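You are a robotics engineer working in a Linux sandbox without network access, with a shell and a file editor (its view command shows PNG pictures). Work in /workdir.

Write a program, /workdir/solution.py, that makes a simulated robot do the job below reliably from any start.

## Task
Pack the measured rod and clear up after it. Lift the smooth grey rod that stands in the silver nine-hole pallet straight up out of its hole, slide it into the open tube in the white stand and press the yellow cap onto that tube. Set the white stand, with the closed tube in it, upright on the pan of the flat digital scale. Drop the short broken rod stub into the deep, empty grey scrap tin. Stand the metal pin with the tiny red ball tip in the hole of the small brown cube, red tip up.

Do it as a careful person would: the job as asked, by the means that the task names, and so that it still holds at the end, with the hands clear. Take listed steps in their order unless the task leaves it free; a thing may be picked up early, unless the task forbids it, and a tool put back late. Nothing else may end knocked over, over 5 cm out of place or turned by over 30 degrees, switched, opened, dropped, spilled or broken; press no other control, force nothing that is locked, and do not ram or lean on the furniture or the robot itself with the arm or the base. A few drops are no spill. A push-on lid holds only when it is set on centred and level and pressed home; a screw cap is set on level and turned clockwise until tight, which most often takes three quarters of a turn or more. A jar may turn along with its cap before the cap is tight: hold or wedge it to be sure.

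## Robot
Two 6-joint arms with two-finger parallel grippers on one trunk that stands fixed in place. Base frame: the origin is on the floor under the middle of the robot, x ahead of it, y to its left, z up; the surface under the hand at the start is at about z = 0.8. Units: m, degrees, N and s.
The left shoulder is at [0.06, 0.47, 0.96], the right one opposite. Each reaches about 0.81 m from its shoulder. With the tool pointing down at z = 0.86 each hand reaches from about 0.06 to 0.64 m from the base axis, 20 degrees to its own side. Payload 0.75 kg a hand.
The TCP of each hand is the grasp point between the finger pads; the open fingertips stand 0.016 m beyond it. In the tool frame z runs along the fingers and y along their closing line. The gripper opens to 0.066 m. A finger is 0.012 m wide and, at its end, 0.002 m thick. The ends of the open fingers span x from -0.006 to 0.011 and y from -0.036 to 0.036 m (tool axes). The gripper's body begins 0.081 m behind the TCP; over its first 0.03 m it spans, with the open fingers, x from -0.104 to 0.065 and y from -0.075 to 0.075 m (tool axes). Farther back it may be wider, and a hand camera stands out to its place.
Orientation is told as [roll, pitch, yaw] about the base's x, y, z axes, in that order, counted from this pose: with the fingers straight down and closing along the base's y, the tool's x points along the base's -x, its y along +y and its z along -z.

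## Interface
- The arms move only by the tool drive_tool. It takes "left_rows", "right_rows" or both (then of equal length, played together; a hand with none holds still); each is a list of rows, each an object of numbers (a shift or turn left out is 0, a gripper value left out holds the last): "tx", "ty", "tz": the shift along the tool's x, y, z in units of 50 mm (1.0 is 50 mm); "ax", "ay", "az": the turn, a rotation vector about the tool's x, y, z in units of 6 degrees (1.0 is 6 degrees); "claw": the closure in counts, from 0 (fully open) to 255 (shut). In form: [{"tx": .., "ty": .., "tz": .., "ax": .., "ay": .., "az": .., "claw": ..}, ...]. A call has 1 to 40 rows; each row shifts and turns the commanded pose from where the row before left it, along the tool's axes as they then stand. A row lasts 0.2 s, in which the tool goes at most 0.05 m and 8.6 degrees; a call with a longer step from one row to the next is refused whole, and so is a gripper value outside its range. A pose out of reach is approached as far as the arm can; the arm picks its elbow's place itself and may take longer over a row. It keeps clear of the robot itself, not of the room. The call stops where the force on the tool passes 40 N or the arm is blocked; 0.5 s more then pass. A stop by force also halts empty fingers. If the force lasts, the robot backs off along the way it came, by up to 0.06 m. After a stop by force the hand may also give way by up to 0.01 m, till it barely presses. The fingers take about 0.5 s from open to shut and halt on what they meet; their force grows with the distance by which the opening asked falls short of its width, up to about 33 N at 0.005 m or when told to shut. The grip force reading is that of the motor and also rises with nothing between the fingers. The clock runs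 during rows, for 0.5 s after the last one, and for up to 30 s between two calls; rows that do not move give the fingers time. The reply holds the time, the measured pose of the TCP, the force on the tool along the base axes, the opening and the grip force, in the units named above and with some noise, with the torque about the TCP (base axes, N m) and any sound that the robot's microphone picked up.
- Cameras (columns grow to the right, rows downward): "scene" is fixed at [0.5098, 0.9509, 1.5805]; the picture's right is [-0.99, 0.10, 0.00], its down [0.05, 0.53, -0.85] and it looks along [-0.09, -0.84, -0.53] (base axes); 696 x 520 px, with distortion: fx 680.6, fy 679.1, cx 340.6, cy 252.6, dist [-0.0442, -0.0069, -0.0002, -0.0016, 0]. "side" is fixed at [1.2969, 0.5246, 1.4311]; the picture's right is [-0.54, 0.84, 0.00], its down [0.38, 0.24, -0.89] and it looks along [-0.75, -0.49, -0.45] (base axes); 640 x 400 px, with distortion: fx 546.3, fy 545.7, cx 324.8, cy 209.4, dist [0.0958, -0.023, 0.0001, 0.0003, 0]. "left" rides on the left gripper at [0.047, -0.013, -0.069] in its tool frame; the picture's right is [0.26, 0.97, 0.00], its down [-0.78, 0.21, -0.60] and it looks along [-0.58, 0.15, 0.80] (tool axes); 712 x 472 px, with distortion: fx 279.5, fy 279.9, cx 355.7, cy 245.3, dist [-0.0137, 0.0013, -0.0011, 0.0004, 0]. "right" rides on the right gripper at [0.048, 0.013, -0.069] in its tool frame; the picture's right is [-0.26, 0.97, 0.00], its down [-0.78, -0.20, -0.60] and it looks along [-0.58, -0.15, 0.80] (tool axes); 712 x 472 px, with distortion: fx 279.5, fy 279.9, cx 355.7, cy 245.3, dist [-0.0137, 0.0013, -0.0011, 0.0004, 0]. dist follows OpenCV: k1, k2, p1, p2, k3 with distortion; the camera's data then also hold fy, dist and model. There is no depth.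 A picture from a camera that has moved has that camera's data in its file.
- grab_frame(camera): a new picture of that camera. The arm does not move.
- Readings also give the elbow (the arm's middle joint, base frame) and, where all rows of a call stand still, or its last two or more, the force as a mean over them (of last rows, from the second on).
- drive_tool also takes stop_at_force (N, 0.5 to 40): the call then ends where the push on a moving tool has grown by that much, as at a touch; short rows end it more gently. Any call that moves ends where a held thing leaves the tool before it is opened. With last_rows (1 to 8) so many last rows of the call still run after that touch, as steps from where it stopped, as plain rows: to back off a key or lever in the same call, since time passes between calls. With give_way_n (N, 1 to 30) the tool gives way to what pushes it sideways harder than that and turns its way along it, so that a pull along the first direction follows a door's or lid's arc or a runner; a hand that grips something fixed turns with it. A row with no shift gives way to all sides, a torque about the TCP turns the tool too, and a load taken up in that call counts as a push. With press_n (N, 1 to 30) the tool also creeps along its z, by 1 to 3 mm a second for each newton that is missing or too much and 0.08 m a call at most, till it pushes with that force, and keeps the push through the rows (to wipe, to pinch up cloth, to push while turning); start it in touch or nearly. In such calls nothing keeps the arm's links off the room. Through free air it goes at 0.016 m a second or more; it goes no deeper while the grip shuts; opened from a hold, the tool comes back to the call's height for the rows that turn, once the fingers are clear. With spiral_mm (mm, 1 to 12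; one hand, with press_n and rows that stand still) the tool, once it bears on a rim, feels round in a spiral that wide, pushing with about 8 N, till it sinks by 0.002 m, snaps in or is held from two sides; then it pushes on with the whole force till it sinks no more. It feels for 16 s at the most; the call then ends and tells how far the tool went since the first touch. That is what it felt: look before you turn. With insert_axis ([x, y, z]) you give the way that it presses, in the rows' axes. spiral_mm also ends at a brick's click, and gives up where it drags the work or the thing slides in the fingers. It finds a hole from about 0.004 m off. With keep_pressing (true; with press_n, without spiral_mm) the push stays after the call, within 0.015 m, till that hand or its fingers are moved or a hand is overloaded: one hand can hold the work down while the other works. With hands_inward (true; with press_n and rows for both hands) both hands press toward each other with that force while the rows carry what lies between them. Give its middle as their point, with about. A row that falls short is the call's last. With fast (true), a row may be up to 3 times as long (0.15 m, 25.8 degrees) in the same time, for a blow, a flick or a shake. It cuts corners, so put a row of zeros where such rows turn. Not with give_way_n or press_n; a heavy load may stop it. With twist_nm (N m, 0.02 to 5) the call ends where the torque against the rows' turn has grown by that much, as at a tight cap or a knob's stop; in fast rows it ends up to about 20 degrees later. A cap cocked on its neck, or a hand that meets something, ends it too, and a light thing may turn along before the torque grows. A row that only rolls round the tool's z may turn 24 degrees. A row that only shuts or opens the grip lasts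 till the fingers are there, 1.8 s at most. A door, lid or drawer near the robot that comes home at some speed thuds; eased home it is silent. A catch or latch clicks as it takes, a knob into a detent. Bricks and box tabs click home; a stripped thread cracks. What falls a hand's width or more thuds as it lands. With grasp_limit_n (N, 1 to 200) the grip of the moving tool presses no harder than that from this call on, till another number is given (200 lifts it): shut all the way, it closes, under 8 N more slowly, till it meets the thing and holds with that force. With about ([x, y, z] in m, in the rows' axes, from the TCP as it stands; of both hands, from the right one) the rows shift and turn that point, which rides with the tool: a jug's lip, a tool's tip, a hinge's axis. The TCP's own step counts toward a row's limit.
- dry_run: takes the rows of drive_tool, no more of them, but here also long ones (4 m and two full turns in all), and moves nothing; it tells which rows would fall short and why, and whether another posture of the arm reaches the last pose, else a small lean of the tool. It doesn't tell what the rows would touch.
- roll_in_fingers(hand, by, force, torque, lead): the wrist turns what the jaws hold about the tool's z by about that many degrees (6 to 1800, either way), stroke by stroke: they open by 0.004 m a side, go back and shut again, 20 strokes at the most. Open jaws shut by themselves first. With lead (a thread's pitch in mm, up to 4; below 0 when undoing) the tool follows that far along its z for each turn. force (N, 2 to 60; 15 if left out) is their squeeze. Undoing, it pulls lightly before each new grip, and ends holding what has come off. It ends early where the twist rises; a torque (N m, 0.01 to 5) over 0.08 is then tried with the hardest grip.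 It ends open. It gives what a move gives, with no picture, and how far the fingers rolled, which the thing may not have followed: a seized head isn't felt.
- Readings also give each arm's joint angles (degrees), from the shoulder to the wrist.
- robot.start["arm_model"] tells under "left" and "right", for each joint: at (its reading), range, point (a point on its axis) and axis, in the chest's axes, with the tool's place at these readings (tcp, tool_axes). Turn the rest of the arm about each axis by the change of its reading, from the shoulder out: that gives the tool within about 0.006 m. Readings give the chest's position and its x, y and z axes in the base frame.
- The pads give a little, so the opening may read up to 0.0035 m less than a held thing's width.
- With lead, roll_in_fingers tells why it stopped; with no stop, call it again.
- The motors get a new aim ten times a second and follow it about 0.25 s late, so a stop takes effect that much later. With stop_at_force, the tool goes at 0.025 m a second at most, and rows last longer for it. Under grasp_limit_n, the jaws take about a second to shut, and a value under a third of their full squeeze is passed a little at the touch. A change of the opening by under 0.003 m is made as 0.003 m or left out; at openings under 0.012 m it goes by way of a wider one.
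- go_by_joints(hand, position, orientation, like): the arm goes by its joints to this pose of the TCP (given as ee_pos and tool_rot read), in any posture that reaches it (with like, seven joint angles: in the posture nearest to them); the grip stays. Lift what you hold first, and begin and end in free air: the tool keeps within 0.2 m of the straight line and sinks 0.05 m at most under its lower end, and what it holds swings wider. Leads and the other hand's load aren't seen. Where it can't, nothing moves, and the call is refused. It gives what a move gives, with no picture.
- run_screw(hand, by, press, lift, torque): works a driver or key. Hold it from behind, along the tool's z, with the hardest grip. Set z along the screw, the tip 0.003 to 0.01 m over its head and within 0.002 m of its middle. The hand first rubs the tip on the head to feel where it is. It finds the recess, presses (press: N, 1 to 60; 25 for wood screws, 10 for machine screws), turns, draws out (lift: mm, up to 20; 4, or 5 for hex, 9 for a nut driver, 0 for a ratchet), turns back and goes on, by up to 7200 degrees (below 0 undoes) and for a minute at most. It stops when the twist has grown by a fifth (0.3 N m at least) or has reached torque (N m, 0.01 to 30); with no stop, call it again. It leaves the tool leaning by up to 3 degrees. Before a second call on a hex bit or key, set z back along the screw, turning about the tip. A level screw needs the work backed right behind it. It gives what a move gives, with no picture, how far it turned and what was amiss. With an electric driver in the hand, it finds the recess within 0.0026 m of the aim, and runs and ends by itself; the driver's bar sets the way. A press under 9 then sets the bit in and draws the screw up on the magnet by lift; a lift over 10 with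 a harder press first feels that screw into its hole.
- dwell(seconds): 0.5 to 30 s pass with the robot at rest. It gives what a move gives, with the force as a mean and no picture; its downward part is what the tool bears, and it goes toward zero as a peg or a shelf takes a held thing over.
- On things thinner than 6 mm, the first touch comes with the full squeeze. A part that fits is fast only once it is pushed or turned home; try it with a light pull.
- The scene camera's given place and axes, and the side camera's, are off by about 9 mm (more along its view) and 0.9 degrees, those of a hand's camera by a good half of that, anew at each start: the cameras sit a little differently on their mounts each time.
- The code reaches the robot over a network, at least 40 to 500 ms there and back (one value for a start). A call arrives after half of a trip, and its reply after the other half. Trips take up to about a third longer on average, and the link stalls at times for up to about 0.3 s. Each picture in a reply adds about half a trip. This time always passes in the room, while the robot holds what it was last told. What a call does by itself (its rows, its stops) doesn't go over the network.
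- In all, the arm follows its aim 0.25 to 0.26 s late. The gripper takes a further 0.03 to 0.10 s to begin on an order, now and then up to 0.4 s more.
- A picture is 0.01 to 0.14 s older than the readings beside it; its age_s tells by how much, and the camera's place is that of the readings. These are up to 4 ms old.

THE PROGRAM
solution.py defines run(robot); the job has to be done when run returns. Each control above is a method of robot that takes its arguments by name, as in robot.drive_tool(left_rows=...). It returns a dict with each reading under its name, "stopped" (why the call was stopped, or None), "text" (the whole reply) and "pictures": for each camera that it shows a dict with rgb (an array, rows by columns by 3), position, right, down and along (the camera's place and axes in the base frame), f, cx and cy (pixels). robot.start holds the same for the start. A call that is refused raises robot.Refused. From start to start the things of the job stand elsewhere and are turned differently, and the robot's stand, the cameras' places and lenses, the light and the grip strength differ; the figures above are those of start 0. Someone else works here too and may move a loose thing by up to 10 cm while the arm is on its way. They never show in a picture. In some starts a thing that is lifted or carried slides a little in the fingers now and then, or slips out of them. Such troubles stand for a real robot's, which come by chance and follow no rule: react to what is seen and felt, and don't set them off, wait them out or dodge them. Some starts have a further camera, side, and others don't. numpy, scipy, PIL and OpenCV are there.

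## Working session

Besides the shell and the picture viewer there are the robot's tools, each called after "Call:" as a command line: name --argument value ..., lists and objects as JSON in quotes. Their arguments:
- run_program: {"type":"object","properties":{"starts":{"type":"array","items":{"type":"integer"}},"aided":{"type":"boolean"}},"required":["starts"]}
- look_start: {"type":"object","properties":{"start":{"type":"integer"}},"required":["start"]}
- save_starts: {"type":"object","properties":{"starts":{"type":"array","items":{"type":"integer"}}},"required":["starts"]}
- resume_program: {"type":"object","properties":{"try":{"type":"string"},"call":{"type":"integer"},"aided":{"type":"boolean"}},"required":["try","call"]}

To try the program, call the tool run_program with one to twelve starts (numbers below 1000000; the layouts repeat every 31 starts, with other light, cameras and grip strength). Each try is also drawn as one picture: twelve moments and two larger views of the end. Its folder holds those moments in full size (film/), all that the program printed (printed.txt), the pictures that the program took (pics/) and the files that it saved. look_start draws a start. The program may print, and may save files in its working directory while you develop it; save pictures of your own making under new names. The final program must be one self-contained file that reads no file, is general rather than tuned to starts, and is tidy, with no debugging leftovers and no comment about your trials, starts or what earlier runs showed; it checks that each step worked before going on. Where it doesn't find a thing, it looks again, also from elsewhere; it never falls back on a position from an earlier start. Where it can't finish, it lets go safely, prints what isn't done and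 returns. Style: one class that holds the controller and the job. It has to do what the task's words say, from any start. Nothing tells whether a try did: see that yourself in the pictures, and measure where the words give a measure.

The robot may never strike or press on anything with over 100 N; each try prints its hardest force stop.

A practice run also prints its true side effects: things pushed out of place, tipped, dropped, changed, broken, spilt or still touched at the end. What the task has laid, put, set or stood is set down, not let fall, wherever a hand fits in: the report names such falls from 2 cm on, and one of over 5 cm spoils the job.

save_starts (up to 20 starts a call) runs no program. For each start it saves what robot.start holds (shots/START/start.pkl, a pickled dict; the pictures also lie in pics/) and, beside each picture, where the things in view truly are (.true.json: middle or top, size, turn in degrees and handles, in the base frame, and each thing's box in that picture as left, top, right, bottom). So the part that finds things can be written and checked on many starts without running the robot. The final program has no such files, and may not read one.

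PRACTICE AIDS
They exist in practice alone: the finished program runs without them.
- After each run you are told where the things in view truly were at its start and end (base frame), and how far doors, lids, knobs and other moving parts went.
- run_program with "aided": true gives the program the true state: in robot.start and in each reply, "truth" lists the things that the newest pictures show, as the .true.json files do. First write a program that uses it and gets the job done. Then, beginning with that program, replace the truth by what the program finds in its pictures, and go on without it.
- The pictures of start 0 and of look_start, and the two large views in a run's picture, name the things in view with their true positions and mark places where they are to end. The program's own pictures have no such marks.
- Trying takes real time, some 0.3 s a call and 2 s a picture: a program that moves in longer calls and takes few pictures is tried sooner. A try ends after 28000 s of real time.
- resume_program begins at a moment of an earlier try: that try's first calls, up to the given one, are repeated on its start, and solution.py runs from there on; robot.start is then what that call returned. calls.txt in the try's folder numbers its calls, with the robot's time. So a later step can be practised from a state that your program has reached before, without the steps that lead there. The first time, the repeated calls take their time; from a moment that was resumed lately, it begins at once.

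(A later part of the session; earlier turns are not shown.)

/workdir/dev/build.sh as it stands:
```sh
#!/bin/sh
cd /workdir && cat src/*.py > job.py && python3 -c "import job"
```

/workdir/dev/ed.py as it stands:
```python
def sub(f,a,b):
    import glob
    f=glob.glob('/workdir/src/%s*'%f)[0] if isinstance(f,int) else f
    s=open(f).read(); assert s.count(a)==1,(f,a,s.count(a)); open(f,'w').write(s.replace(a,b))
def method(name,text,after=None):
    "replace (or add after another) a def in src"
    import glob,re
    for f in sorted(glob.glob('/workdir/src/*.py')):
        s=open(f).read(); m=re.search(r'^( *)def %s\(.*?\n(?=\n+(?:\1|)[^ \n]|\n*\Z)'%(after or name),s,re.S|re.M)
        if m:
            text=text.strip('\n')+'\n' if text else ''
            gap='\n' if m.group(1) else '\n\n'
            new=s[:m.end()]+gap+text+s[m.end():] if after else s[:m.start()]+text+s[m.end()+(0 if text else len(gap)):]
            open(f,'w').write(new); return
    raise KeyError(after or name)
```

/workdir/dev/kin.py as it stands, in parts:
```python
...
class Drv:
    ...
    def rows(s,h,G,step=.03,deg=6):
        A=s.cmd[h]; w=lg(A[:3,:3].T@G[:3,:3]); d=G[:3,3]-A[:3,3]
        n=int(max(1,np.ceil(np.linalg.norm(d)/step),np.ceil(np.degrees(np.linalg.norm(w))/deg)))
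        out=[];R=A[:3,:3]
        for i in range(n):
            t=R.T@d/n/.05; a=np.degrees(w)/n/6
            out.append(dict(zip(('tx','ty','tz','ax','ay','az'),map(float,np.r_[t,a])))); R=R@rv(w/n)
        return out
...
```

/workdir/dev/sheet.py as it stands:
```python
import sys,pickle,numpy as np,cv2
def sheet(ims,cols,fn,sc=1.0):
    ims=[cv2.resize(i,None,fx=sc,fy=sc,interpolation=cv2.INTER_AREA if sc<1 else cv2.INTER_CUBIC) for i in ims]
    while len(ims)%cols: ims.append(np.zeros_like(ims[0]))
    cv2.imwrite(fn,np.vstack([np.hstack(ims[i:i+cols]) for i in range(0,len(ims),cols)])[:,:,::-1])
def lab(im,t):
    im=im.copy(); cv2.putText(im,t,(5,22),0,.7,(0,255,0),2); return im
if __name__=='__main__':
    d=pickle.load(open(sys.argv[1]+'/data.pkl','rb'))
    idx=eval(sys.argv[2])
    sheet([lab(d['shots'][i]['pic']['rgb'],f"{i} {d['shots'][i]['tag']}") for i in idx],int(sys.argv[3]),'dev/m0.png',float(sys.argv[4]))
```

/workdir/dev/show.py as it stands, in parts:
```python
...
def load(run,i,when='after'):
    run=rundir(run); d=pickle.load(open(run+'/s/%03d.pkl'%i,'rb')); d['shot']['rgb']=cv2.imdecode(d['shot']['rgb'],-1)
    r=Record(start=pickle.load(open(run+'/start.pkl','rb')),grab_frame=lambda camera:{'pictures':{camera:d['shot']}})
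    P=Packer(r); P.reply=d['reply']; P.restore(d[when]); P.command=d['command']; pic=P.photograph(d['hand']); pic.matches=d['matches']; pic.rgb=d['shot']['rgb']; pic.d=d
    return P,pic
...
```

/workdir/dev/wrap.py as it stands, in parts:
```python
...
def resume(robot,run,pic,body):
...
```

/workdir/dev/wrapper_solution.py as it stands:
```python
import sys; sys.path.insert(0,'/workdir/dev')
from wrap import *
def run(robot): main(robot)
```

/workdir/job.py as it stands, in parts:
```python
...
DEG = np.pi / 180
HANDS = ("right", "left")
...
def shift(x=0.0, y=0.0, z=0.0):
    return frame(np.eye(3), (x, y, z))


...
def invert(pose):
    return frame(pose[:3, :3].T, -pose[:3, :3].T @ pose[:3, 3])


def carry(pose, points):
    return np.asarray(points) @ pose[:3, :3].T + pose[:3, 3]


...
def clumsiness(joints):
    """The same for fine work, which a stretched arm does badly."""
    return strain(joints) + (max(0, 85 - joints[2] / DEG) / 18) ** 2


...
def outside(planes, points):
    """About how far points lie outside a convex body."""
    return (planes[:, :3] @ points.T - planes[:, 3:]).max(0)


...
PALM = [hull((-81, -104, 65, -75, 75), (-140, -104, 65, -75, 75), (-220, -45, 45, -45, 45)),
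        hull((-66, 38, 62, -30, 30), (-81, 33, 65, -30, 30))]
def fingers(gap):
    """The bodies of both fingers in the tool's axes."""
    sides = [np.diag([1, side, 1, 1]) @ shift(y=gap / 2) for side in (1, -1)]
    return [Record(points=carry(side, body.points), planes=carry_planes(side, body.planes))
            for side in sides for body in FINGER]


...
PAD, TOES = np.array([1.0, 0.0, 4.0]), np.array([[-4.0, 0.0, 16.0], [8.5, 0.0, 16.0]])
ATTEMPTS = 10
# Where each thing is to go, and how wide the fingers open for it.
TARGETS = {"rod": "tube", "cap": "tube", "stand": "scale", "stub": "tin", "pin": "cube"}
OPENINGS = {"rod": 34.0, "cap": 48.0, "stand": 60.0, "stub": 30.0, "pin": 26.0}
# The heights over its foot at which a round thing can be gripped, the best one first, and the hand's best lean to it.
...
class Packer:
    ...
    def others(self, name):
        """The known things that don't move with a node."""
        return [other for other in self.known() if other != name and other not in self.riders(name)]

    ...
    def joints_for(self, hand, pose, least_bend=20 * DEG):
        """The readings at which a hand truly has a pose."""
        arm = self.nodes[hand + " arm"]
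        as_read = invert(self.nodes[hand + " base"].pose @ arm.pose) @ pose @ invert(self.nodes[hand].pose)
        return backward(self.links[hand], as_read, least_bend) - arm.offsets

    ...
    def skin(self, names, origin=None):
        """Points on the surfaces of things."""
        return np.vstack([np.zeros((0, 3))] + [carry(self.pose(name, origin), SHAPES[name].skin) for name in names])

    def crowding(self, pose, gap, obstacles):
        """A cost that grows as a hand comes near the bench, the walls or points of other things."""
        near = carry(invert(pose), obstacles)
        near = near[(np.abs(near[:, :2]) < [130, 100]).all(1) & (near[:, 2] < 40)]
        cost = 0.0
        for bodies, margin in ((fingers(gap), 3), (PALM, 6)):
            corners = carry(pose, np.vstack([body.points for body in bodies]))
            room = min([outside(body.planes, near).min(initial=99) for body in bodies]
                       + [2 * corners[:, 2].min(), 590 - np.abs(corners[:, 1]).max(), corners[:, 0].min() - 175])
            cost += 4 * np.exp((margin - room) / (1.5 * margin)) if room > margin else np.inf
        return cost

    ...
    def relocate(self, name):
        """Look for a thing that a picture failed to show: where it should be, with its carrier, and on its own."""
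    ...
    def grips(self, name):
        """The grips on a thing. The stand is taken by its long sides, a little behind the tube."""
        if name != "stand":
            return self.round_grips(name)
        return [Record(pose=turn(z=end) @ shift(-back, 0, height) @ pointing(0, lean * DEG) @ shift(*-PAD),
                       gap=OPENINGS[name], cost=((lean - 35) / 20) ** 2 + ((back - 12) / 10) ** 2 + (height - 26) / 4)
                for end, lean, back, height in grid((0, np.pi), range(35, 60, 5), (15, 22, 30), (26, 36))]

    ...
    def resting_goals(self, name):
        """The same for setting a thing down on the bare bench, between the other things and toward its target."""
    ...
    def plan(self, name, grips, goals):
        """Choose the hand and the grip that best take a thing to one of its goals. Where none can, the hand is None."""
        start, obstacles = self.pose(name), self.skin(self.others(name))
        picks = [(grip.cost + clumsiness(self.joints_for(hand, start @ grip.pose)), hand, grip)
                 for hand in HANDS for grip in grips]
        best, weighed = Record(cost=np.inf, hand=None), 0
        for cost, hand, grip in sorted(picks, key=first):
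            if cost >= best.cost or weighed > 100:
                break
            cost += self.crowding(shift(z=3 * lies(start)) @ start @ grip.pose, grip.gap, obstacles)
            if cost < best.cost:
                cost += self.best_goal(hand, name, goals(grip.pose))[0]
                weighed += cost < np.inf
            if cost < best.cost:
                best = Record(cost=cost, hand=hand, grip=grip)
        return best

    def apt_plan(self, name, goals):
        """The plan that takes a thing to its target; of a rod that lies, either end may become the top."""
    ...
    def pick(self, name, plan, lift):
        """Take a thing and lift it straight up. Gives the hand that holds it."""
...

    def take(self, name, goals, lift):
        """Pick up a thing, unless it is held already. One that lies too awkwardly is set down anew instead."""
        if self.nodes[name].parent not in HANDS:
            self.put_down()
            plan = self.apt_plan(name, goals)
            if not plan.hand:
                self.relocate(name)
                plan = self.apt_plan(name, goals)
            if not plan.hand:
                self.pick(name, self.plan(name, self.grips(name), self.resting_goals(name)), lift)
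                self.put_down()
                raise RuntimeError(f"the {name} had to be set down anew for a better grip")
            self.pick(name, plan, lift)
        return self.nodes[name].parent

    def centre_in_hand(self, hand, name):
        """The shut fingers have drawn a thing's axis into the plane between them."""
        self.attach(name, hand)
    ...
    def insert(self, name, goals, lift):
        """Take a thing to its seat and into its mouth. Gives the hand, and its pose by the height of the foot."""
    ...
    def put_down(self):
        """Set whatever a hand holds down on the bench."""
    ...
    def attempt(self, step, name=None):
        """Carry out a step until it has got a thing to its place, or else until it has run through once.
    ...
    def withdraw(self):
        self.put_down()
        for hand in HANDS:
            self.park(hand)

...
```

Call:
run_program --starts '[50,51]'

```text
start 50: the program ran to its end; ended at 644 s after 337 calls; force stops 0; side effects: none; picture: runs/025_start50/film.png
truly, at the start (base frame, m): carbide rod blank middle [0.469, -0.372, 0.894], turned -180.0 degrees; yellow cap packing tube top [0.5, -0.246, 0.809], turned -180.0 degrees; packing tube middle [0.5, -0.246, 0.85], turned -180.0 degrees; tube stand middle [0.5, -0.246, 0.82], turned -180.0 degrees; flat digital scale pan top [0.538, -0.096, 0.818], turned -90.0 degrees; broken rod stub middle [0.344, -0.098, 0.815], turned 172.0 degrees; carbide scrap tin middle [0.335, 0.022, 0.838], turned -14.0 degrees; ruby tipped master pin middle [0.405, -0.376, 0.869], turned -180.0 degrees; master pin stand bore top [0.32, -0.296, 0.808], turned -180.0 degrees; aluminium rod pallet middle [0.432, -0.414, 0.833],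 turned -180.0 degrees; rubber stamp middle [0.35, 0.55, 0.839], turned -100.0 degrees; master pin stand middle [0.32, -0.296, 0.82], turned -180.0 degrees; bench brush middle [0.567, 0.497, 0.822], turned -160.0 degrees; tube cap middle [0.37, -0.226, 0.814], turned -180.0 degrees; felt oiling block middle [0.34, 0.304, 0.812], turned -165.0 degrees; machine hatch door middle [0.34, -0.645, 1.366], slid to 0.0 (shut 0.0, open 0.37)
truly, at the end (base frame, m): carbide rod blank middle [0.541, -0.096, 0.878], turned 176.0 degrees; yellow cap packing tube top [0.54, -0.096, 0.827], turned -173.0 degrees; packing tube middle [0.54, -0.096, 0.868], turned -173.0 degrees; tube stand middle [0.54, -0.096, 0.838], turned -180.0 degrees; flat digital scale pan top [0.538, -0.096, 0.818], turned -90.0 degrees; broken rod stub middle [0.319, 0.037, 0.81], turned -2.0 degrees; carbide scrap tin middle [0.335, 0.022, 0.838], turned -14.0 degrees; ruby tipped master pin middle [0.321, -0.3, 0.852], turned -18.0 degrees; master pin stand bore top [0.32, -0.299, 0.808], turned 179.0 degrees; aluminium rod pallet middle [0.432, -0.414, 0.833], turned -180.0 degrees; rubber stamp middle [0.35, 0.55, 0.839], turned -100.0 degrees; master pin stand middle [0.32, -0.299, 0.82], turned 179.0 degrees; felt oiling block middle [0.34, 0.304, 0.812], turned -165.0 degrees; bench brush middle [0.567, 0.497, 0.822], turned -160.0 degrees; machine hatch door middle [0.34, -0.645, 1.366], slid to 0.0 (shut 0.0, open 0.37); oil felt tin middle [0.33, 0.184, 0.808], turned -180.0 degrees
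truly, parts that move: machine hatch door slides from 0 (shut) to 370 (open) mm: 0 at the start, 0 to 0 on the way, 0 at the end; flat digital scale tare button slides from 0 (shut) to 2 (open) mm: -0 at the start, -0 to -0 on the way, -0 at the end

start 51: the program ran to its end; ended at 702 s after 287 calls; force stops 0; side effects: none; picture: runs/025_start51/film.png
truly, at the start (base frame, m): carbide rod blank middle [0.519, -0.298, 0.894], turned -180.0 degrees; yellow cap packing tube top [0.55, -0.172, 0.809], turned -180.0 degrees; packing tube middle [0.55, -0.172, 0.85], turned -180.0 degrees; tube stand middle [0.55, -0.172, 0.82], turned -180.0 degrees; flat digital scale pan top [0.588, -0.022, 0.818], turned -90.0 degrees; broken rod stub middle [0.422, -0.042, 0.815], turned -72.0 degrees; carbide scrap tin middle [0.385, 0.089, 0.838], turned -30.0 degrees; ruby tipped master pin middle [0.455, -0.302, 0.869], turned -180.0 degrees; master pin stand bore top [0.37, -0.222, 0.808], turned -180.0 degrees; master pin stand middle [0.37, -0.222, 0.82], turned -180.0 degrees; aluminium rod pallet middle [0.482, -0.34, 0.833], turned -180.0 degrees; tube cap middle [0.42, -0.152, 0.814], turned -180.0 degrees; flat digital scale tare button middle [0.484, -0.077, 0.819], slid to -0.0 (shut 0.0, open 0.002); oil felt tin middle [0.38, 0.258, 0.808], turned -180.0 degrees; flat digital scale middle [0.57, -0.022, 0.809], turned -90.0 degrees
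truly, at the end (base frame, m): carbide rod blank middle [0.58, -0.03, 0.878], turned -110.0 degrees; yellow cap packing tube top [0.58, -0.03, 0.827], turned -144.0 degrees; packing tube middle [0.58, -0.03, 0.868], turned -144.0 degrees; tube stand middle [0.579, -0.031, 0.838], turned -150.0 degrees; flat digital scale pan top [0.588, -0.022, 0.818], turned -90.0 degrees; broken rod stub middle [0.409, 0.084, 0.81], turned 134.0 degrees; carbide scrap tin middle [0.387, 0.092, 0.838], turned -31.0 degrees; ruby tipped master pin middle [0.372, -0.223, 0.852], turned 154.0 degrees; master pin stand bore top [0.372, -0.223, 0.808], turned -180.0 degrees; felt oiling block middle [0.39, 0.378, 0.812], turned -165.0 degrees; aluminium rod pallet middle [0.482, -0.34, 0.833], turned -180.0 degrees; master pin stand middle [0.372, -0.223, 0.82], turned -180.0 degrees; oil felt tin middle [0.38, 0.258, 0.808], turned -180.0 degrees; machine hatch door middle [0.39, -0.695, 1.366], slid to 0.0 (shut 0.0, open 0.37); chuck jaw middle [0.35, -0.857, 1.145], slid to -0.0 (shut 0.0, open 0.003); measuring spindle middle [0.35, -0.87, 1.124], turned to 0.0 degrees (shut 0.0, open 360.0)
truly, parts that move: flat digital scale tare button slides from 0 (shut) to 2 (open) mm: -0 at the start, -0 to -0 on the way, -0 at the end; ink pad lid turns from 0 (shut) to 180 (open) degrees: 180 at the start, 180 to 180 on the way, 180 at the end; machine hatch door slides from 0 (shut) to 370 (open) mm: 0 at the start, 0 to 0 on the way, 0 at the end; chuck jaw slides from 0 (shut) to 3 (open) mm: -0 at the start, -0 to -0 on the way, -0 at the end; measuring spindle turns from 0 (shut) to 360 (open) degrees: 0 at the start, 0 to 0 on the way, 0 at the end
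Setback: the pin has been moved.
```

View /workdir/runs/025_start50/film.png

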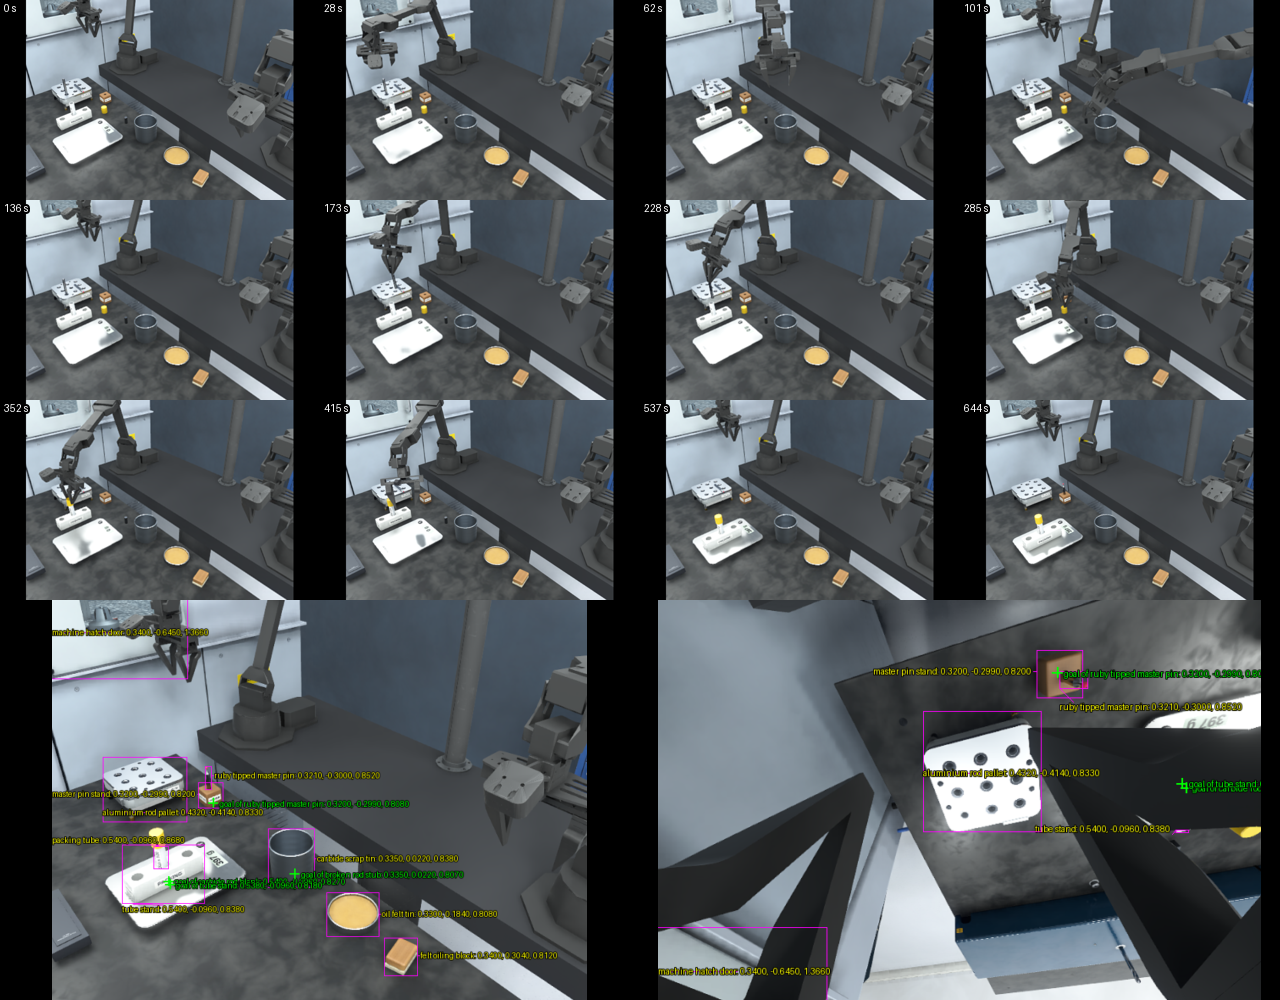

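```bash
cd /workdir && cp job.py /tmp/job_025.py; cat dev/drops.py
```

```text
"plans for random drop poses"
from fake import *
rng=np.random.default_rng(int(sys.argv[3]) if len(sys.argv)>3 else 0); name=sys.argv[1]; out=[]
for k in range(int(sys.argv[2])):
    n=int(rng.integers(31)); P=Packer(R(n)); fill(P,n); c=P.middle(name)[:2]; P.nodes[name].known=False
    if name!='rod': P.seat('rod')
    if name in('stub','pin'): P.seat('cap'); P.put('stand',None,P.pose('scale')@PAN,np.zeros(6))
    while True:
        xy=c+rng.normal(0,45,2); rest=UPSIDE_DOWN if name=='cap' and rng.random()<.2 else LYING; yaw=rng.uniform(-180,180)
        pose=shift(*xy)@turn(z=yaw*DEG)@resting(name,rest,P.support(xy)); pts=carry(pose,SHAPES[name].skin)
        if all(outside(SHAPES[o].solids[0].planes,carry(invert(P.pose(o)),pts+[0,0,6])).min()>0 for o in P.known()): break
    P.put(name,None,pose,np.zeros(6)); t=time.process_time()
    G=P.round_goals(name,dict(rod=28,cap=94,pin=13)[name]) if name!='stub' else lambda _:[(0,P.pose("tin")@shift(z=65)@pointing(h*DEG,l*DEG)) for h in range(0,360,30) for l in(0,15,30)]
    p=P.apt_plan(name,G); how='direct'
    if not p.hand: p=P.plan(name,P.grips(name),P.resting_goals(name)); how='SETDOWN' if p.hand else 'NONE!!!'
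    room=min(outside(SHAPES[o].solids[0].planes[:16],carry(invert(P.pose(o)),pts)).min() for o in P.others(name))
    print(n,(xy-c).round(),'yaw %.0f z%.0f room %.0f'%(yaw,pose[2,3],room),how,*([p.hand[0],'%.0f h%d g%d rel%.0f roll%.0f'%(p.cost,p.grip.height,p.grip.gap,np.arctan2(-p.grip.pose[2,0],-p.grip.pose[2,2])/DEG,(P.pose(name)@p.grip.pose)[2,1]/DEG)] if p.hand else []),'%.0fs'%(time.process_time()-t),flush=True)
```

```bash
cd /workdir/dev && (./py drops.py pin 40 1 > /tmp/o1.txt & (./py drops.py rod 25 2; ./py drops.py cap 20 3; ./py drops.py stub 20 4) > /tmp/o2.txt; wait); grep -c direct /tmp/o1.txt /tmp/o2.txt; grep -v direct /tmp/o1.txt; echo; grep -n -v direct /tmp/o2.txt
```

```text
/tmp/o1.txt:38
/tmp/o2.txt:50
13 [ 69. -69.] yaw -49 z69 room -58 SETDOWN r 10 h12 g26 rel-90 roll0 2s
8 [115. -45.] yaw -107 z5 room 5 SETDOWN r 22 h12 g19 rel85 roll-12 1s

1:25 [81. 51.] yaw -112 z5 room 7 SETDOWN r 19 h50 g34 rel-80 roll0 2s
4:5 [ 93. -74.] yaw -141 z5 room 20 SETDOWN r 18 h50 g34 rel-85 roll0 2s
8:10 [ 7. 55.] yaw -41 z5 room 5 SETDOWN r 23 h28 g19 rel95 roll0 2s
9:21 [107.  12.] yaw -33 z5 room 37 SETDOWN r 17 h28 g34 rel95 roll0 2s
22:1 [ 84. -47.] yaw -16 z5 room 5 SETDOWN r 15 h50 g34 rel95 roll0 2s
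26:25 [-115.   19.] yaw -146 z12 room 70 SETDOWN l 16 h13 g48 rel-115 roll0 2s
27:2 [-10. -91.] yaw 84 z28 room 8 NONE!!! 1s
28:1 [ 10. -16.] yaw 31 z12 room 31 SETDOWN r 11 h13 g48 rel105 roll0 1s
30:20 [-9.  1.] yaw -73 z12 room 38 SETDOWN r 10 h18 g48 rel-90 roll0 1s
35:9 [12. 32.] yaw -26 z12 room 22 SETDOWN l 15 h13 g48 rel120 roll-0 1s
37:23 [ 26. -10.] yaw -36 z12 room 15 SETDOWN r 11 h13 g48 rel-95 roll0 1s
41:5 [-47.  63.] yaw -73 z28 room 11 SETDOWN r 32 h10 g48 rel-135 roll0 2s
42:12 [ 16. -29.] yaw 65 z28 room 30 SETDOWN r 22 h10 g48 rel-130 roll0 3s
43:15 [ 62. -66.] yaw 61 z12 room 9 SETDOWN r 15 h13 g48 rel95 roll-12 1s
44:1 [ 26. -56.] yaw -135 z12 room 23 SETDOWN r 14 h13 g48 rel95 roll-0 1s
```

```bash
cd /workdir/dev && grep -n "SETBACK" ../runs/023_start21/log.txt | head -12; cat > /tmp/t22.py <<'EOF'
from show import *
for i in (30,33,36,45):
    P,pic=load('24_41',i); print(i,[(t['name'],t['centre'][2]) for t in pic.d['truth'] if 'cap' in t['name']])
EOF
./py /tmp/t22.py
```

```text
630:388 SETBACK the stub slipped out of the fingers.
689:436 SETBACK the stub was not found.
746:481 SETBACK the stub was not found.
749:481 SETBACK the stub was not found.
752:481 SETBACK the stub was not found.
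755:481 SETBACK the stub was not found.
758:481 SETBACK the stub was not found.
761:481 SETBACK the stub was not found.
764:481 SETBACK the stub was not found.
767:481 SETBACK the stub was not found.
815:511 SETBACK the pin slipped out of the fingers.
880:546 SETBACK the pin slipped out of the fingers.Traceback (most recent call last):
  File "/tmp/t22.py", line 3, in <module>
    P,pic=load('24_41',i); print(i,[(t['name'],t['centre'][2]) for t in pic.d['truth'] if 'cap' in t['name']])
                                               ~^^^^^^^^^^
KeyError: 'centre'
```

```bash
cd /workdir/dev && W=150 ./lg 23_21 546 640 "^ *[0-9]* *\. " | head -40; sed -i "s/t\['centre'\]\[2\]/t.get('centre',[0,0,0])[2]/" /tmp/t22.py; ./py /tmp/t22.py
```

```text
546 SETBACK the pin slipped out of the fingers.
546 > stand_pin
546 > search pin
548 PIC 105 r pallet 0.90 scale 1.00 stand 0.63 cube 0.00!60 
550 PIC 106 r pallet 0.95 cube 0.00!109 
552 PIC 107 r pallet 1.00 scale 1.00 stand 0.56 cube 0.00!45 tube 0.64 
554 PIC 108 r pallet 0.86 scale 1.00 stand 0.68 cube 0.00!142 tin 0.78 tube 0.85 
554 > find pin
554 > is_scenery pin
554 < is_scenery False 
554 > is_scenery pin
554 < is_scenery False 
554 < find True cpu 2.3
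556 PIC 109 r pallet 0.79 scale 0.99 stand 0.53 cube 0.00!156 pin 0.65 
559 PIC 110 r pallet 0.96 cube 0.00!47 pin 0.81 
562 PIC 111 r pallet 0.94 scale 1.00 stand 0.83 cube 0.00!60 tin 0.84 cap 0.96 tube 0.93 pin 0.77 
562 > plan pin
562 > relocate pin
562 > confirm pin
564 PIC 112 r pallet 0.83 scale 1.00 stand 0.85 cube 0.00 tin 0.85 cap 1.00 tube 0.83 pin 0.72 
564 < confirm True 
564 > plan pin
564 > plan pin
564 > pick pin 8
564 SETBACK no hand can take the pin.
564 > stand_pin
564 > plan pin
564 > relocate pin
564 > confirm pin
566 PIC 113 r pallet 0.83 scale 1.00 stand 0.85 cube 0.00 tin 0.81 cap 1.00 tube 0.89 pin 0.76 
566 < confirm True 
566 > plan pin
566 > plan pin
566 > pick pin 8
566 SETBACK no hand can take the pin.
566 > stand_pin
566 > plan pin
566 > relocate pin
566 > confirm pin
568 PIC 114 r pallet 0.88 scale 1.00 stand 0.88 cube 0.00 tin 0.82 cap 1.00 tube 0.83 pin 0.76 
30 [('yellow cap packing tube', 0), ('tube cap', 0.946)]
33 [('yellow cap packing tube', 0), ('tube cap', 0.901)]
36 [('yellow cap packing tube', 0), ('tube cap', 0.901)]
45 [('yellow cap packing tube', 0), ('tube cap', 0.919)]
```

```bash
cd /workdir/dev && ./py show.py "23_21:109,110,111,112" 2 1; W=150 ./lg 23_21 505 546 "^ *[0-9]* *\. " | grep "PIC\|SETB\|JOINTS"
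```

```text
506 JOINTS pick pin [ 34 33 87 -34 89 -45]
511 SETBACK the pin slipped out of the fingers.
513 PIC 94 r pallet 0.74 cube 0.00!139 
515 PIC 95 r pallet 0.95 scale 0.96 cube 0.10!21 
517 PIC 96 r pallet 0.96 scale 1.00 stand 0.58 cube 0.09!35 tube 1.00 
519 PIC 97 r pallet 0.92 scale 1.00 stand 0.56 
522 PIC 98 r pallet 1.00 cube 0.00!138 pin 0.67 
524 PIC 99 r pallet 0.93 scale 0.92 stand 0.83 cube 0.00!79 cap 1.00 tube 0.81 pin 0.80 
526 PIC 100 r pallet 0.70 scale 1.00 cube 0.00!47 pin 0.77 
528 PIC 101 r pallet 0.90 cube 0.11!39 pin 0.74 
528 JOINTS plan pin r 26.2 h63 g26 rel75 roll-23 2s
530 PIC 102 r pallet 0.96 cube 0.09!15 pin 0.92 
534 PIC 103 r pallet 1.00 cube 0.14!16 pin 0.71 
542 PIC 104 r pallet 1.00 pin 0.59 | pin in hand [61.1 0.0 32.6] ax [74.6 -0.0]
544 JOINTS pick pin [ 36 11 132 -47 31 -19]
546 SETBACK the pin slipped out of the fingers.
```

View /workdir/dev/m0.png

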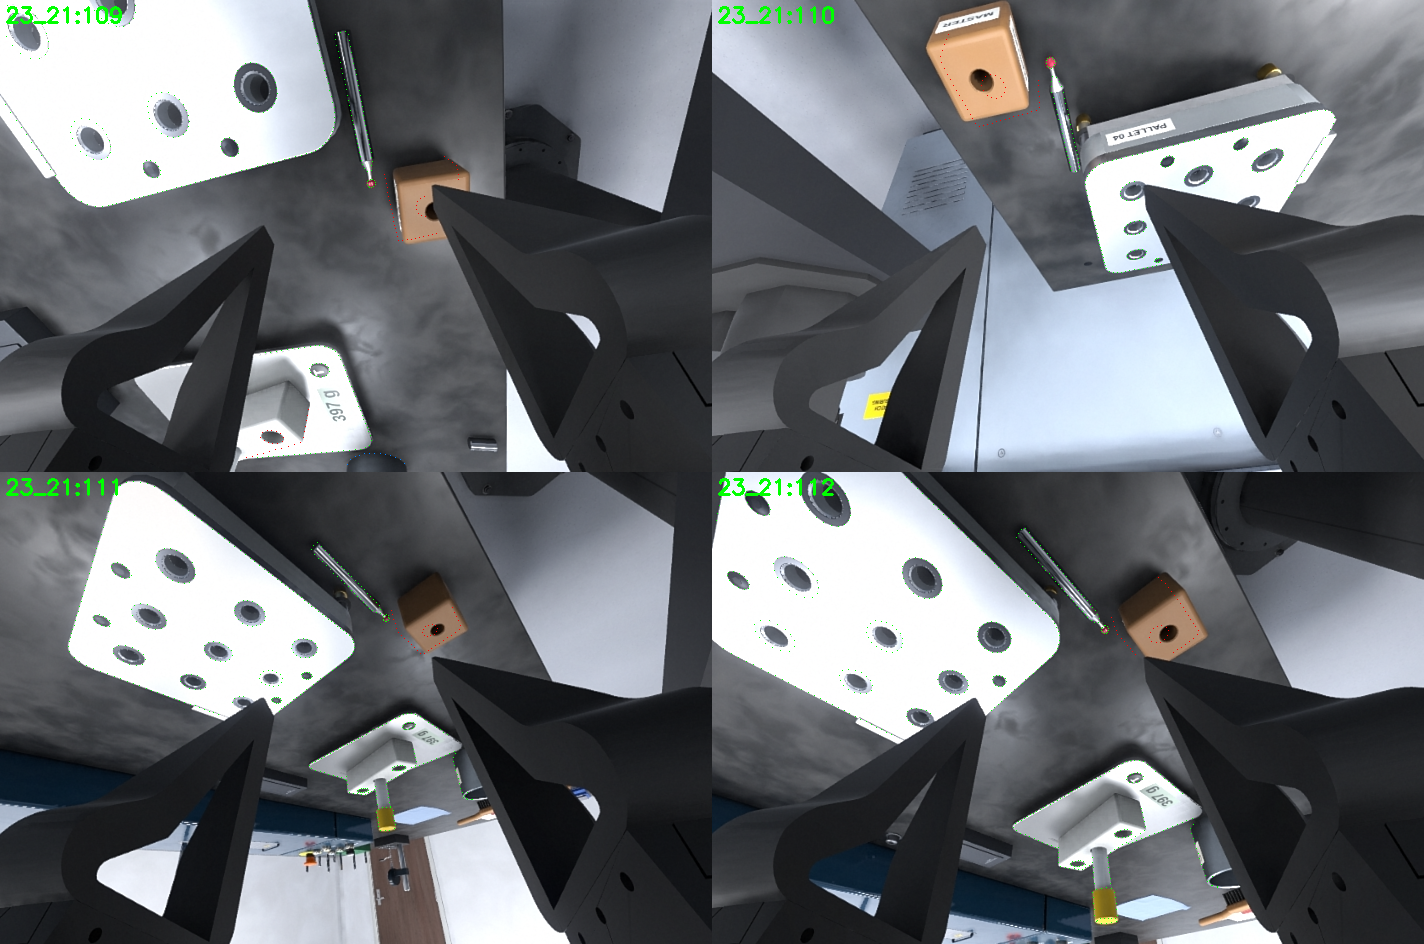

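```bash
cd /workdir/dev && cat > /tmp/t23.py <<'EOF'
from show import *
P,pic=load('23_21',112); name='pin'
print(carry(P.pose('pin','pallet'),[[0,0,0],[0,0,88]]).round(1),P.pose('pallet')[:3,3],P.pose('cube','pallet')[:3,3])
obst=P.skin(P.others(name)); S=P.pose(name); rows=[]
for g in P.grips(name):
    pose=shift(z=3)@S@g.pose; c=clumsiness(P.joints_for('right',pose))
    if c==np.inf: continue
    near=carry(invert(pose),obst); R=[]
    for bodies in (fingers(g.gap),PALM):
        corners = carry(pose, np.vstack([body.points for body in bodies]))
        R+=[min(outside(b.planes,near).min() for b in bodies),2*corners[:,2].min(),corners[:,0].min()-175]
    rows.append((min(min(R[:3])-3,min(R[3:])-6),'h%d g%d rel%.0f roll%.0f c%.1f'%(g.height,g.gap,np.arctan2(-g.pose[2,0],-g.pose[2,2])/DEG,pose[2,1]/DEG,c),np.round(R,1).tolist()))
for r in sorted(rows,reverse=True)[:14]: print(r)
EOF
./py /tmp/t23.py
```

```text
[[  79.   -21.2    5.2]
 [  77.  -109.2    5.2]] [ 4.74761180e+02 -4.10333003e+02 -1.67225601e-02] [ 1.06872255e+02 -1.18180632e+02 -8.38974055e-02]
(np.float64(-1.2254732673250892), 'h54 g19 rel85 roll-23 c1.6', [1.8, 5.9, 147.1, 36.4, 115.7, 83.6])
(np.float64(-1.5802758091612015), 'h54 g19 rel-90 roll23 c3.8', [1.4, 5.9, 148.2, 32.6, 132.3, 84.2])
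(np.float64(-2.665741414399033), 'h54 g26 rel85 roll-23 c1.5', [0.3, 6.0, 143.3, 38.0, 118.6, 82.9])
(np.float64(-2.69959738506223), 'h54 g26 rel-90 roll23 c3.7', [0.3, 6.0, 144.4, 34.2, 135.2, 83.6])
(np.float64(-2.745375997938205), 'h44 g19 rel-80 roll23 c4.4', [0.3, 5.9, 146.7, 22.2, 111.7, 81.1])
(np.float64(-3.347869458368166), 'h54 g19 rel80 roll-23 c1.1', [-0.3, 5.9, 146.6, 38.5, 97.9, 83.6])
(np.float64(-3.4559512936084964), 'h44 g26 rel75 roll-23 c1.0', [-0.5, 6.0, 142.2, 33.7, 81.9, 83.5])
(np.float64(-3.4859565190074306), 'h54 g26 rel-85 roll23 c3.8', [-0.5, 6.0, 143.6, 29.7, 125.6, 82.7])
(np.float64(-3.4929373112275766), 'h54 g19 rel-85 roll23 c3.9', [-0.5, 5.9, 147.5, 28.0, 122.6, 83.4])
(np.float64(-3.5013791757649475), 'h44 g19 rel75 roll-23 c1.0', [-0.5, 5.9, 146.0, 32.1, 79.0, 84.1])
(np.float64(-3.5133633756329417), 'h44 g26 rel-80 roll23 c4.3', [-0.5, 6.0, 142.9, 23.8, 114.6, 80.4])
(np.float64(-3.5483935433356244), 'h63 g19 rel-80 roll-23 c0.5', [-0.5, 5.9, 211.8, 6.2, 111.7, 192.0])
(np.float64(-3.6030716753178673), 'h63 g19 rel-75 roll-23 c0.5', [-0.6, 5.9, 211.8, 9.5, 99.5, 189.5])
(np.float64(-3.6202791527565097), 'h54 g26 rel65 roll23 c0.3', [-0.6, 6.0, 209.0, 12.6, 41.4, 178.0])
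```

```bash
cd /workdir/dev && cat crop.py | head -30; W=120 ./lg 24_41 90 150 | grep PIC | head; ./py crop.py pallet "23_21:110,111,99,103,104 24_41:24,25,26,27" 3 2 110 ov
```

```text
"crop.py name 'run:pics ...' cols zoom half [ov]: crops around the true place"
from show import *
name=sys.argv[1]; z=float(sys.argv[4]); h=int(sys.argv[5]); ims=[]
for spec in sys.argv[2].split():
    run,idx=spec.split(':'); idx=eval(idx); idx=[idx] if isinstance(idx,int) else idx
    L=[load(run,i) for i in idx]; c=None
    for P,p in L: c=true_centres(p.d['truth']).get(name) if c is None else c
    for i,(P,p) in zip(idx,L):
        c=true_centres(p.d['truth']).get(name,c)
        u=(project(p,carry(invert(P.pose(p.camera)),c)).clip(0,p.size)*z).astype(int); H=int(h*z)
        im=np.pad(overlay(P,p,p.rgb,z,[name] if len(sys.argv)>6 and name in P.known() else []),((H,H),(H,H),(0,0)))
        ims.append(lab(im[u[1]:u[1]+2*H,u[0]:u[0]+2*H].copy(),'%s:%d'%(run,i)))
sheet(ims,int(sys.argv[3]),'m0.png')
95 PIC 25 r scale 0.92 stand 1.00 tube 0.91 rod 0.90 
97 PIC 26 r pallet 0.91 scale 0.97 stand 1.00 cube 0.97 tube 0.75 rod 0.83 cap 0.65 
99 PIC 27 r pallet 0.77 scale 0.84 stand 0.98 cube 0.97 tube 1.00 cap 0.95 
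103 PIC 28 r stand 1.00 cube 1.00 cap 0.81 
108 PIC 29 r cube 1.00 cap 0.70 | cap in hand [5.2 0.3 19.8] ax [19.4 -0.6]
111 PIC 30 r scale 0.93 rod 0.93 stand 1.00 tube 0.89 cap 0.77 | cap in hand [5.5 0.2 19.5] ax [19.5 -0.4]
117 PIC 31 r scale 0.94 stand 0.98 tube 0.94 cap 0.74 | cap in hand [5.6 0.2 19.5] ax [19.5 -0.4]
141 PIC 32 r scale 0.92 stand 0.99 tube 0.95 cap 0.72 | cap in hand [5.6 0.3 19.5] ax [19.5 -0.4]
146 PIC 33 r scale 0.92 stand 1.00 cap 0.99 
149 PIC 34 r stand 1.00 tin 0.73 scale 1.00 
```

View /workdir/dev/m0.png

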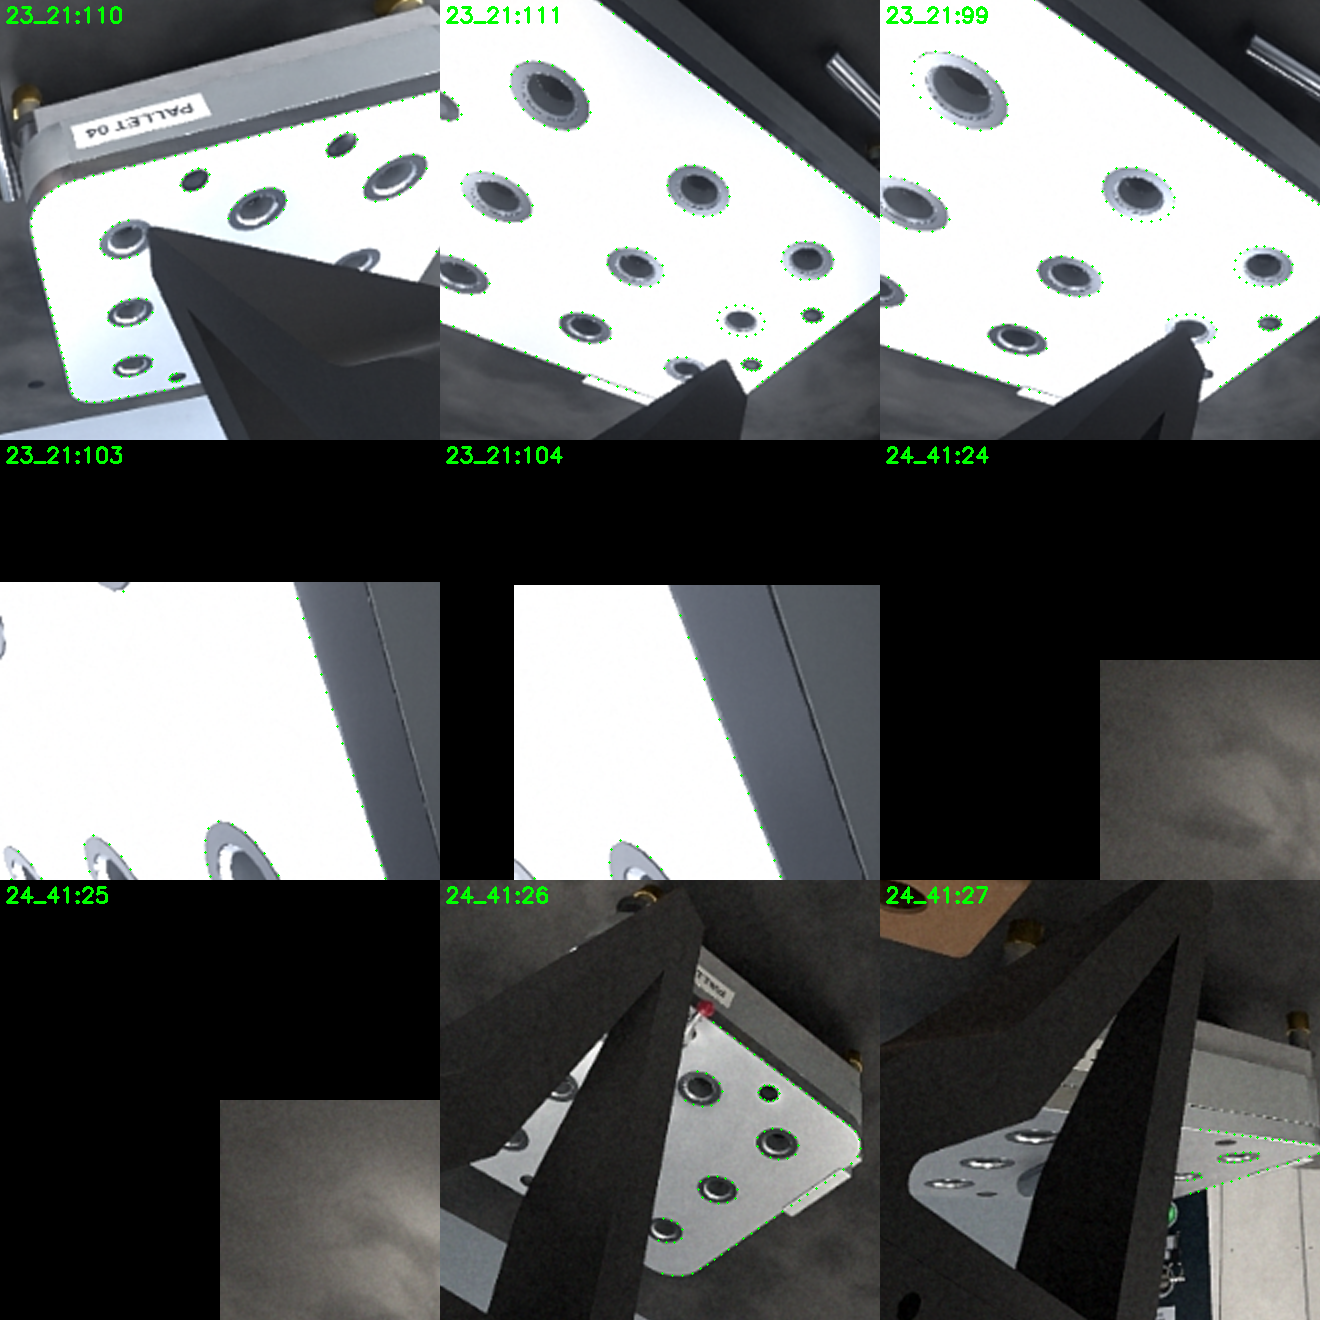

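```bash
cd /workdir/dev && cat > /tmp/e18.py <<'EOF'
from ed import *
sub(40,"ATTEMPTS = 10\n","ATTEMPTS = 10\n# The cost of a pose in which the hand may brush against something; such a pose is the last resort.\nTIGHT = 100.0\n")
sub(50,"cost += 4 * np.exp((margin - room) / (1.5 * margin)) if room > margin else np.inf",
"cost += 4 * np.exp((margin - room) / (1.5 * margin)) + TIGHT * (room < margin) if room > margin - 4 else np.inf")
sub(60,"weighed += cost < np.inf","weighed += cost < TIGHT")
method('take','''
    def take(self, name, goals, lift):
        """Pick up a thing, unless it is held already. One that lies too awkwardly is set down anew instead."""
        if self.nodes[name].parent not in HANDS:
            self.put_down()
            plan = self.apt_plan(name, goals)
            if plan.cost > TIGHT:
                self.relocate(name)
                plan = self.apt_plan(name, goals)
                detour = self.plan(name, self.grips(name), self.resting_goals(name))
                if detour.cost + TIGHT / 2 < plan.cost:
                    self.pick(name, detour, lift)
                    self.put_down()
                    raise RuntimeError(f"the {name} had to be set down anew for a better grip")
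            self.pick(name, plan, lift)
        return self.nodes[name].parent
''')
EOF
./py /tmp/e18.py && sh build.sh && ./fk 7 && cd /workdir && cat > solution.py <<'EOF'
import sys; sys.path.insert(0,'/workdir/dev')
from wrap import *
def body(P):
    P.attempt(P.stand_pin,'pin'); P.attempt(P.scrap_stub,'stub'); P.withdraw()
def run(robot): resume(robot,'23_21',112,body)
EOF
```

```text
7: plan rod r 5.2 h84 g34 rel40 roll0 1s [ 34 23 86 -33 41 54] [ 33 39 56 11 46 -17] plan cap r 7.5 h18 g48 rel35 roll0 1s [ 55 45 72 -40 57 91] [36 45 56 -5 45 8] plan stand r 20.9 h g60 rel50 roll0 1s [ 46 47 71 -60 40 87] release stand [41 46 54 5 30 -7] plan stub l 9.3 h18 g30 rel50 roll0 1s [-55 55 61 49 26 -63] plan pin r 12.7 h44 g26 rel65 roll0 0s [ 37 48 51 -20 96 -52] [ 64 47 75 -59 92 126] t 0.0 cpu 7 
```

Call:
resume_program --try "023_start21" --call 564 --aided true

```text
start 21: the program ran to its end; ended at 2021 s after 192 calls; force stops 1, the hardest at 40 N; side effects: stub was dropped, not set down; picture: runs/026_start21/film.png
truly, at the start (base frame, m): carbide rod blank middle [0.519, -0.363, 0.894], turned -180.0 degrees; yellow cap packing tube top [0.55, -0.237, 0.809], turned -180.0 degrees; packing tube middle [0.55, -0.237, 0.85], turned -180.0 degrees; tube stand middle [0.55, -0.237, 0.82], turned -180.0 degrees; flat digital scale pan top [0.588, -0.087, 0.818], turned -90.0 degrees; broken rod stub middle [0.389, -0.003, 0.815], turned 41.0 degrees; carbide scrap tin middle [0.477, 0.081, 0.838], turned 86.0 degrees; ruby tipped master pin middle [0.455, -0.367, 0.869], turned -180.0 degrees; master pin stand bore top [0.37, -0.287, 0.808], turned -180.0 degrees; oil felt tin middle [0.38, 0.193, 0.808], turned -180.0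 degrees; master pin stand middle [0.37, -0.287, 0.82], turned -180.0 degrees; flat digital scale tare button middle [0.484, -0.142, 0.819], slid to -0.0 (shut 0.0, open 0.002); tube cap middle [0.42, -0.217, 0.814], turned -180.0 degrees; aluminium rod pallet middle [0.482, -0.405, 0.833], turned -180.0 degrees; flat digital scale middle [0.57, -0.087, 0.809], turned -90.0 degrees; felt oiling block middle [0.39, 0.313, 0.812], turned -165.0 degrees
truly, at the end (base frame, m): carbide rod blank middle [0.579, -0.097, 0.878], turned -170.0 degrees; yellow cap packing tube top [0.579, -0.097, 0.827], turned -158.0 degrees; packing tube middle [0.579, -0.097, 0.868], turned -158.0 degrees; tube stand middle [0.579, -0.098, 0.838], turned -165.0 degrees; flat digital scale pan top [0.588, -0.087, 0.818], turned -90.0 degrees; broken rod stub middle [0.175, 0.079, 0.052], turned 62.0 degrees; carbide scrap tin middle [0.477, 0.081, 0.838], turned 86.0 degrees; ruby tipped master pin middle [0.372, -0.28, 0.852], turned 118.0 degrees; master pin stand bore top [0.372, -0.279, 0.808], turned 175.0 degrees; rubber stamp middle [0.4, 0.5, 0.839], turned -100.0 degrees; aluminium rod pallet middle [0.482, -0.408, 0.833], turned -178.0 degrees; felt oiling block middle [0.39, 0.313, 0.812], turned -165.0 degrees; master pin stand middle [0.372, -0.279, 0.82], turned 175.0 degrees; oil felt tin middle [0.38, 0.193, 0.808], turned -180.0 degrees; machine hatch door middle [0.39, -0.695, 1.366], slid to 0.0 (shut 0.0, open 0.37); flat digital scale tare button middle [0.484, -0.142, 0.819], slid to -0.0 (shut 0.0, open 0.002)
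truly, parts that move: flat digital scale tare button slides from 0 (shut) to 2 (open) mm: -0 at the start, -0 to -0 on the way, -0 at the end; ink pad lid turns from 0 (shut) to 180 (open) degrees: 180 at the start, 180 to 180 on the way, 180 at the end; machine hatch door slides from 0 (shut) to 370 (open) mm: 0 at the start, 0 to 0 on the way, 0 at the end
```

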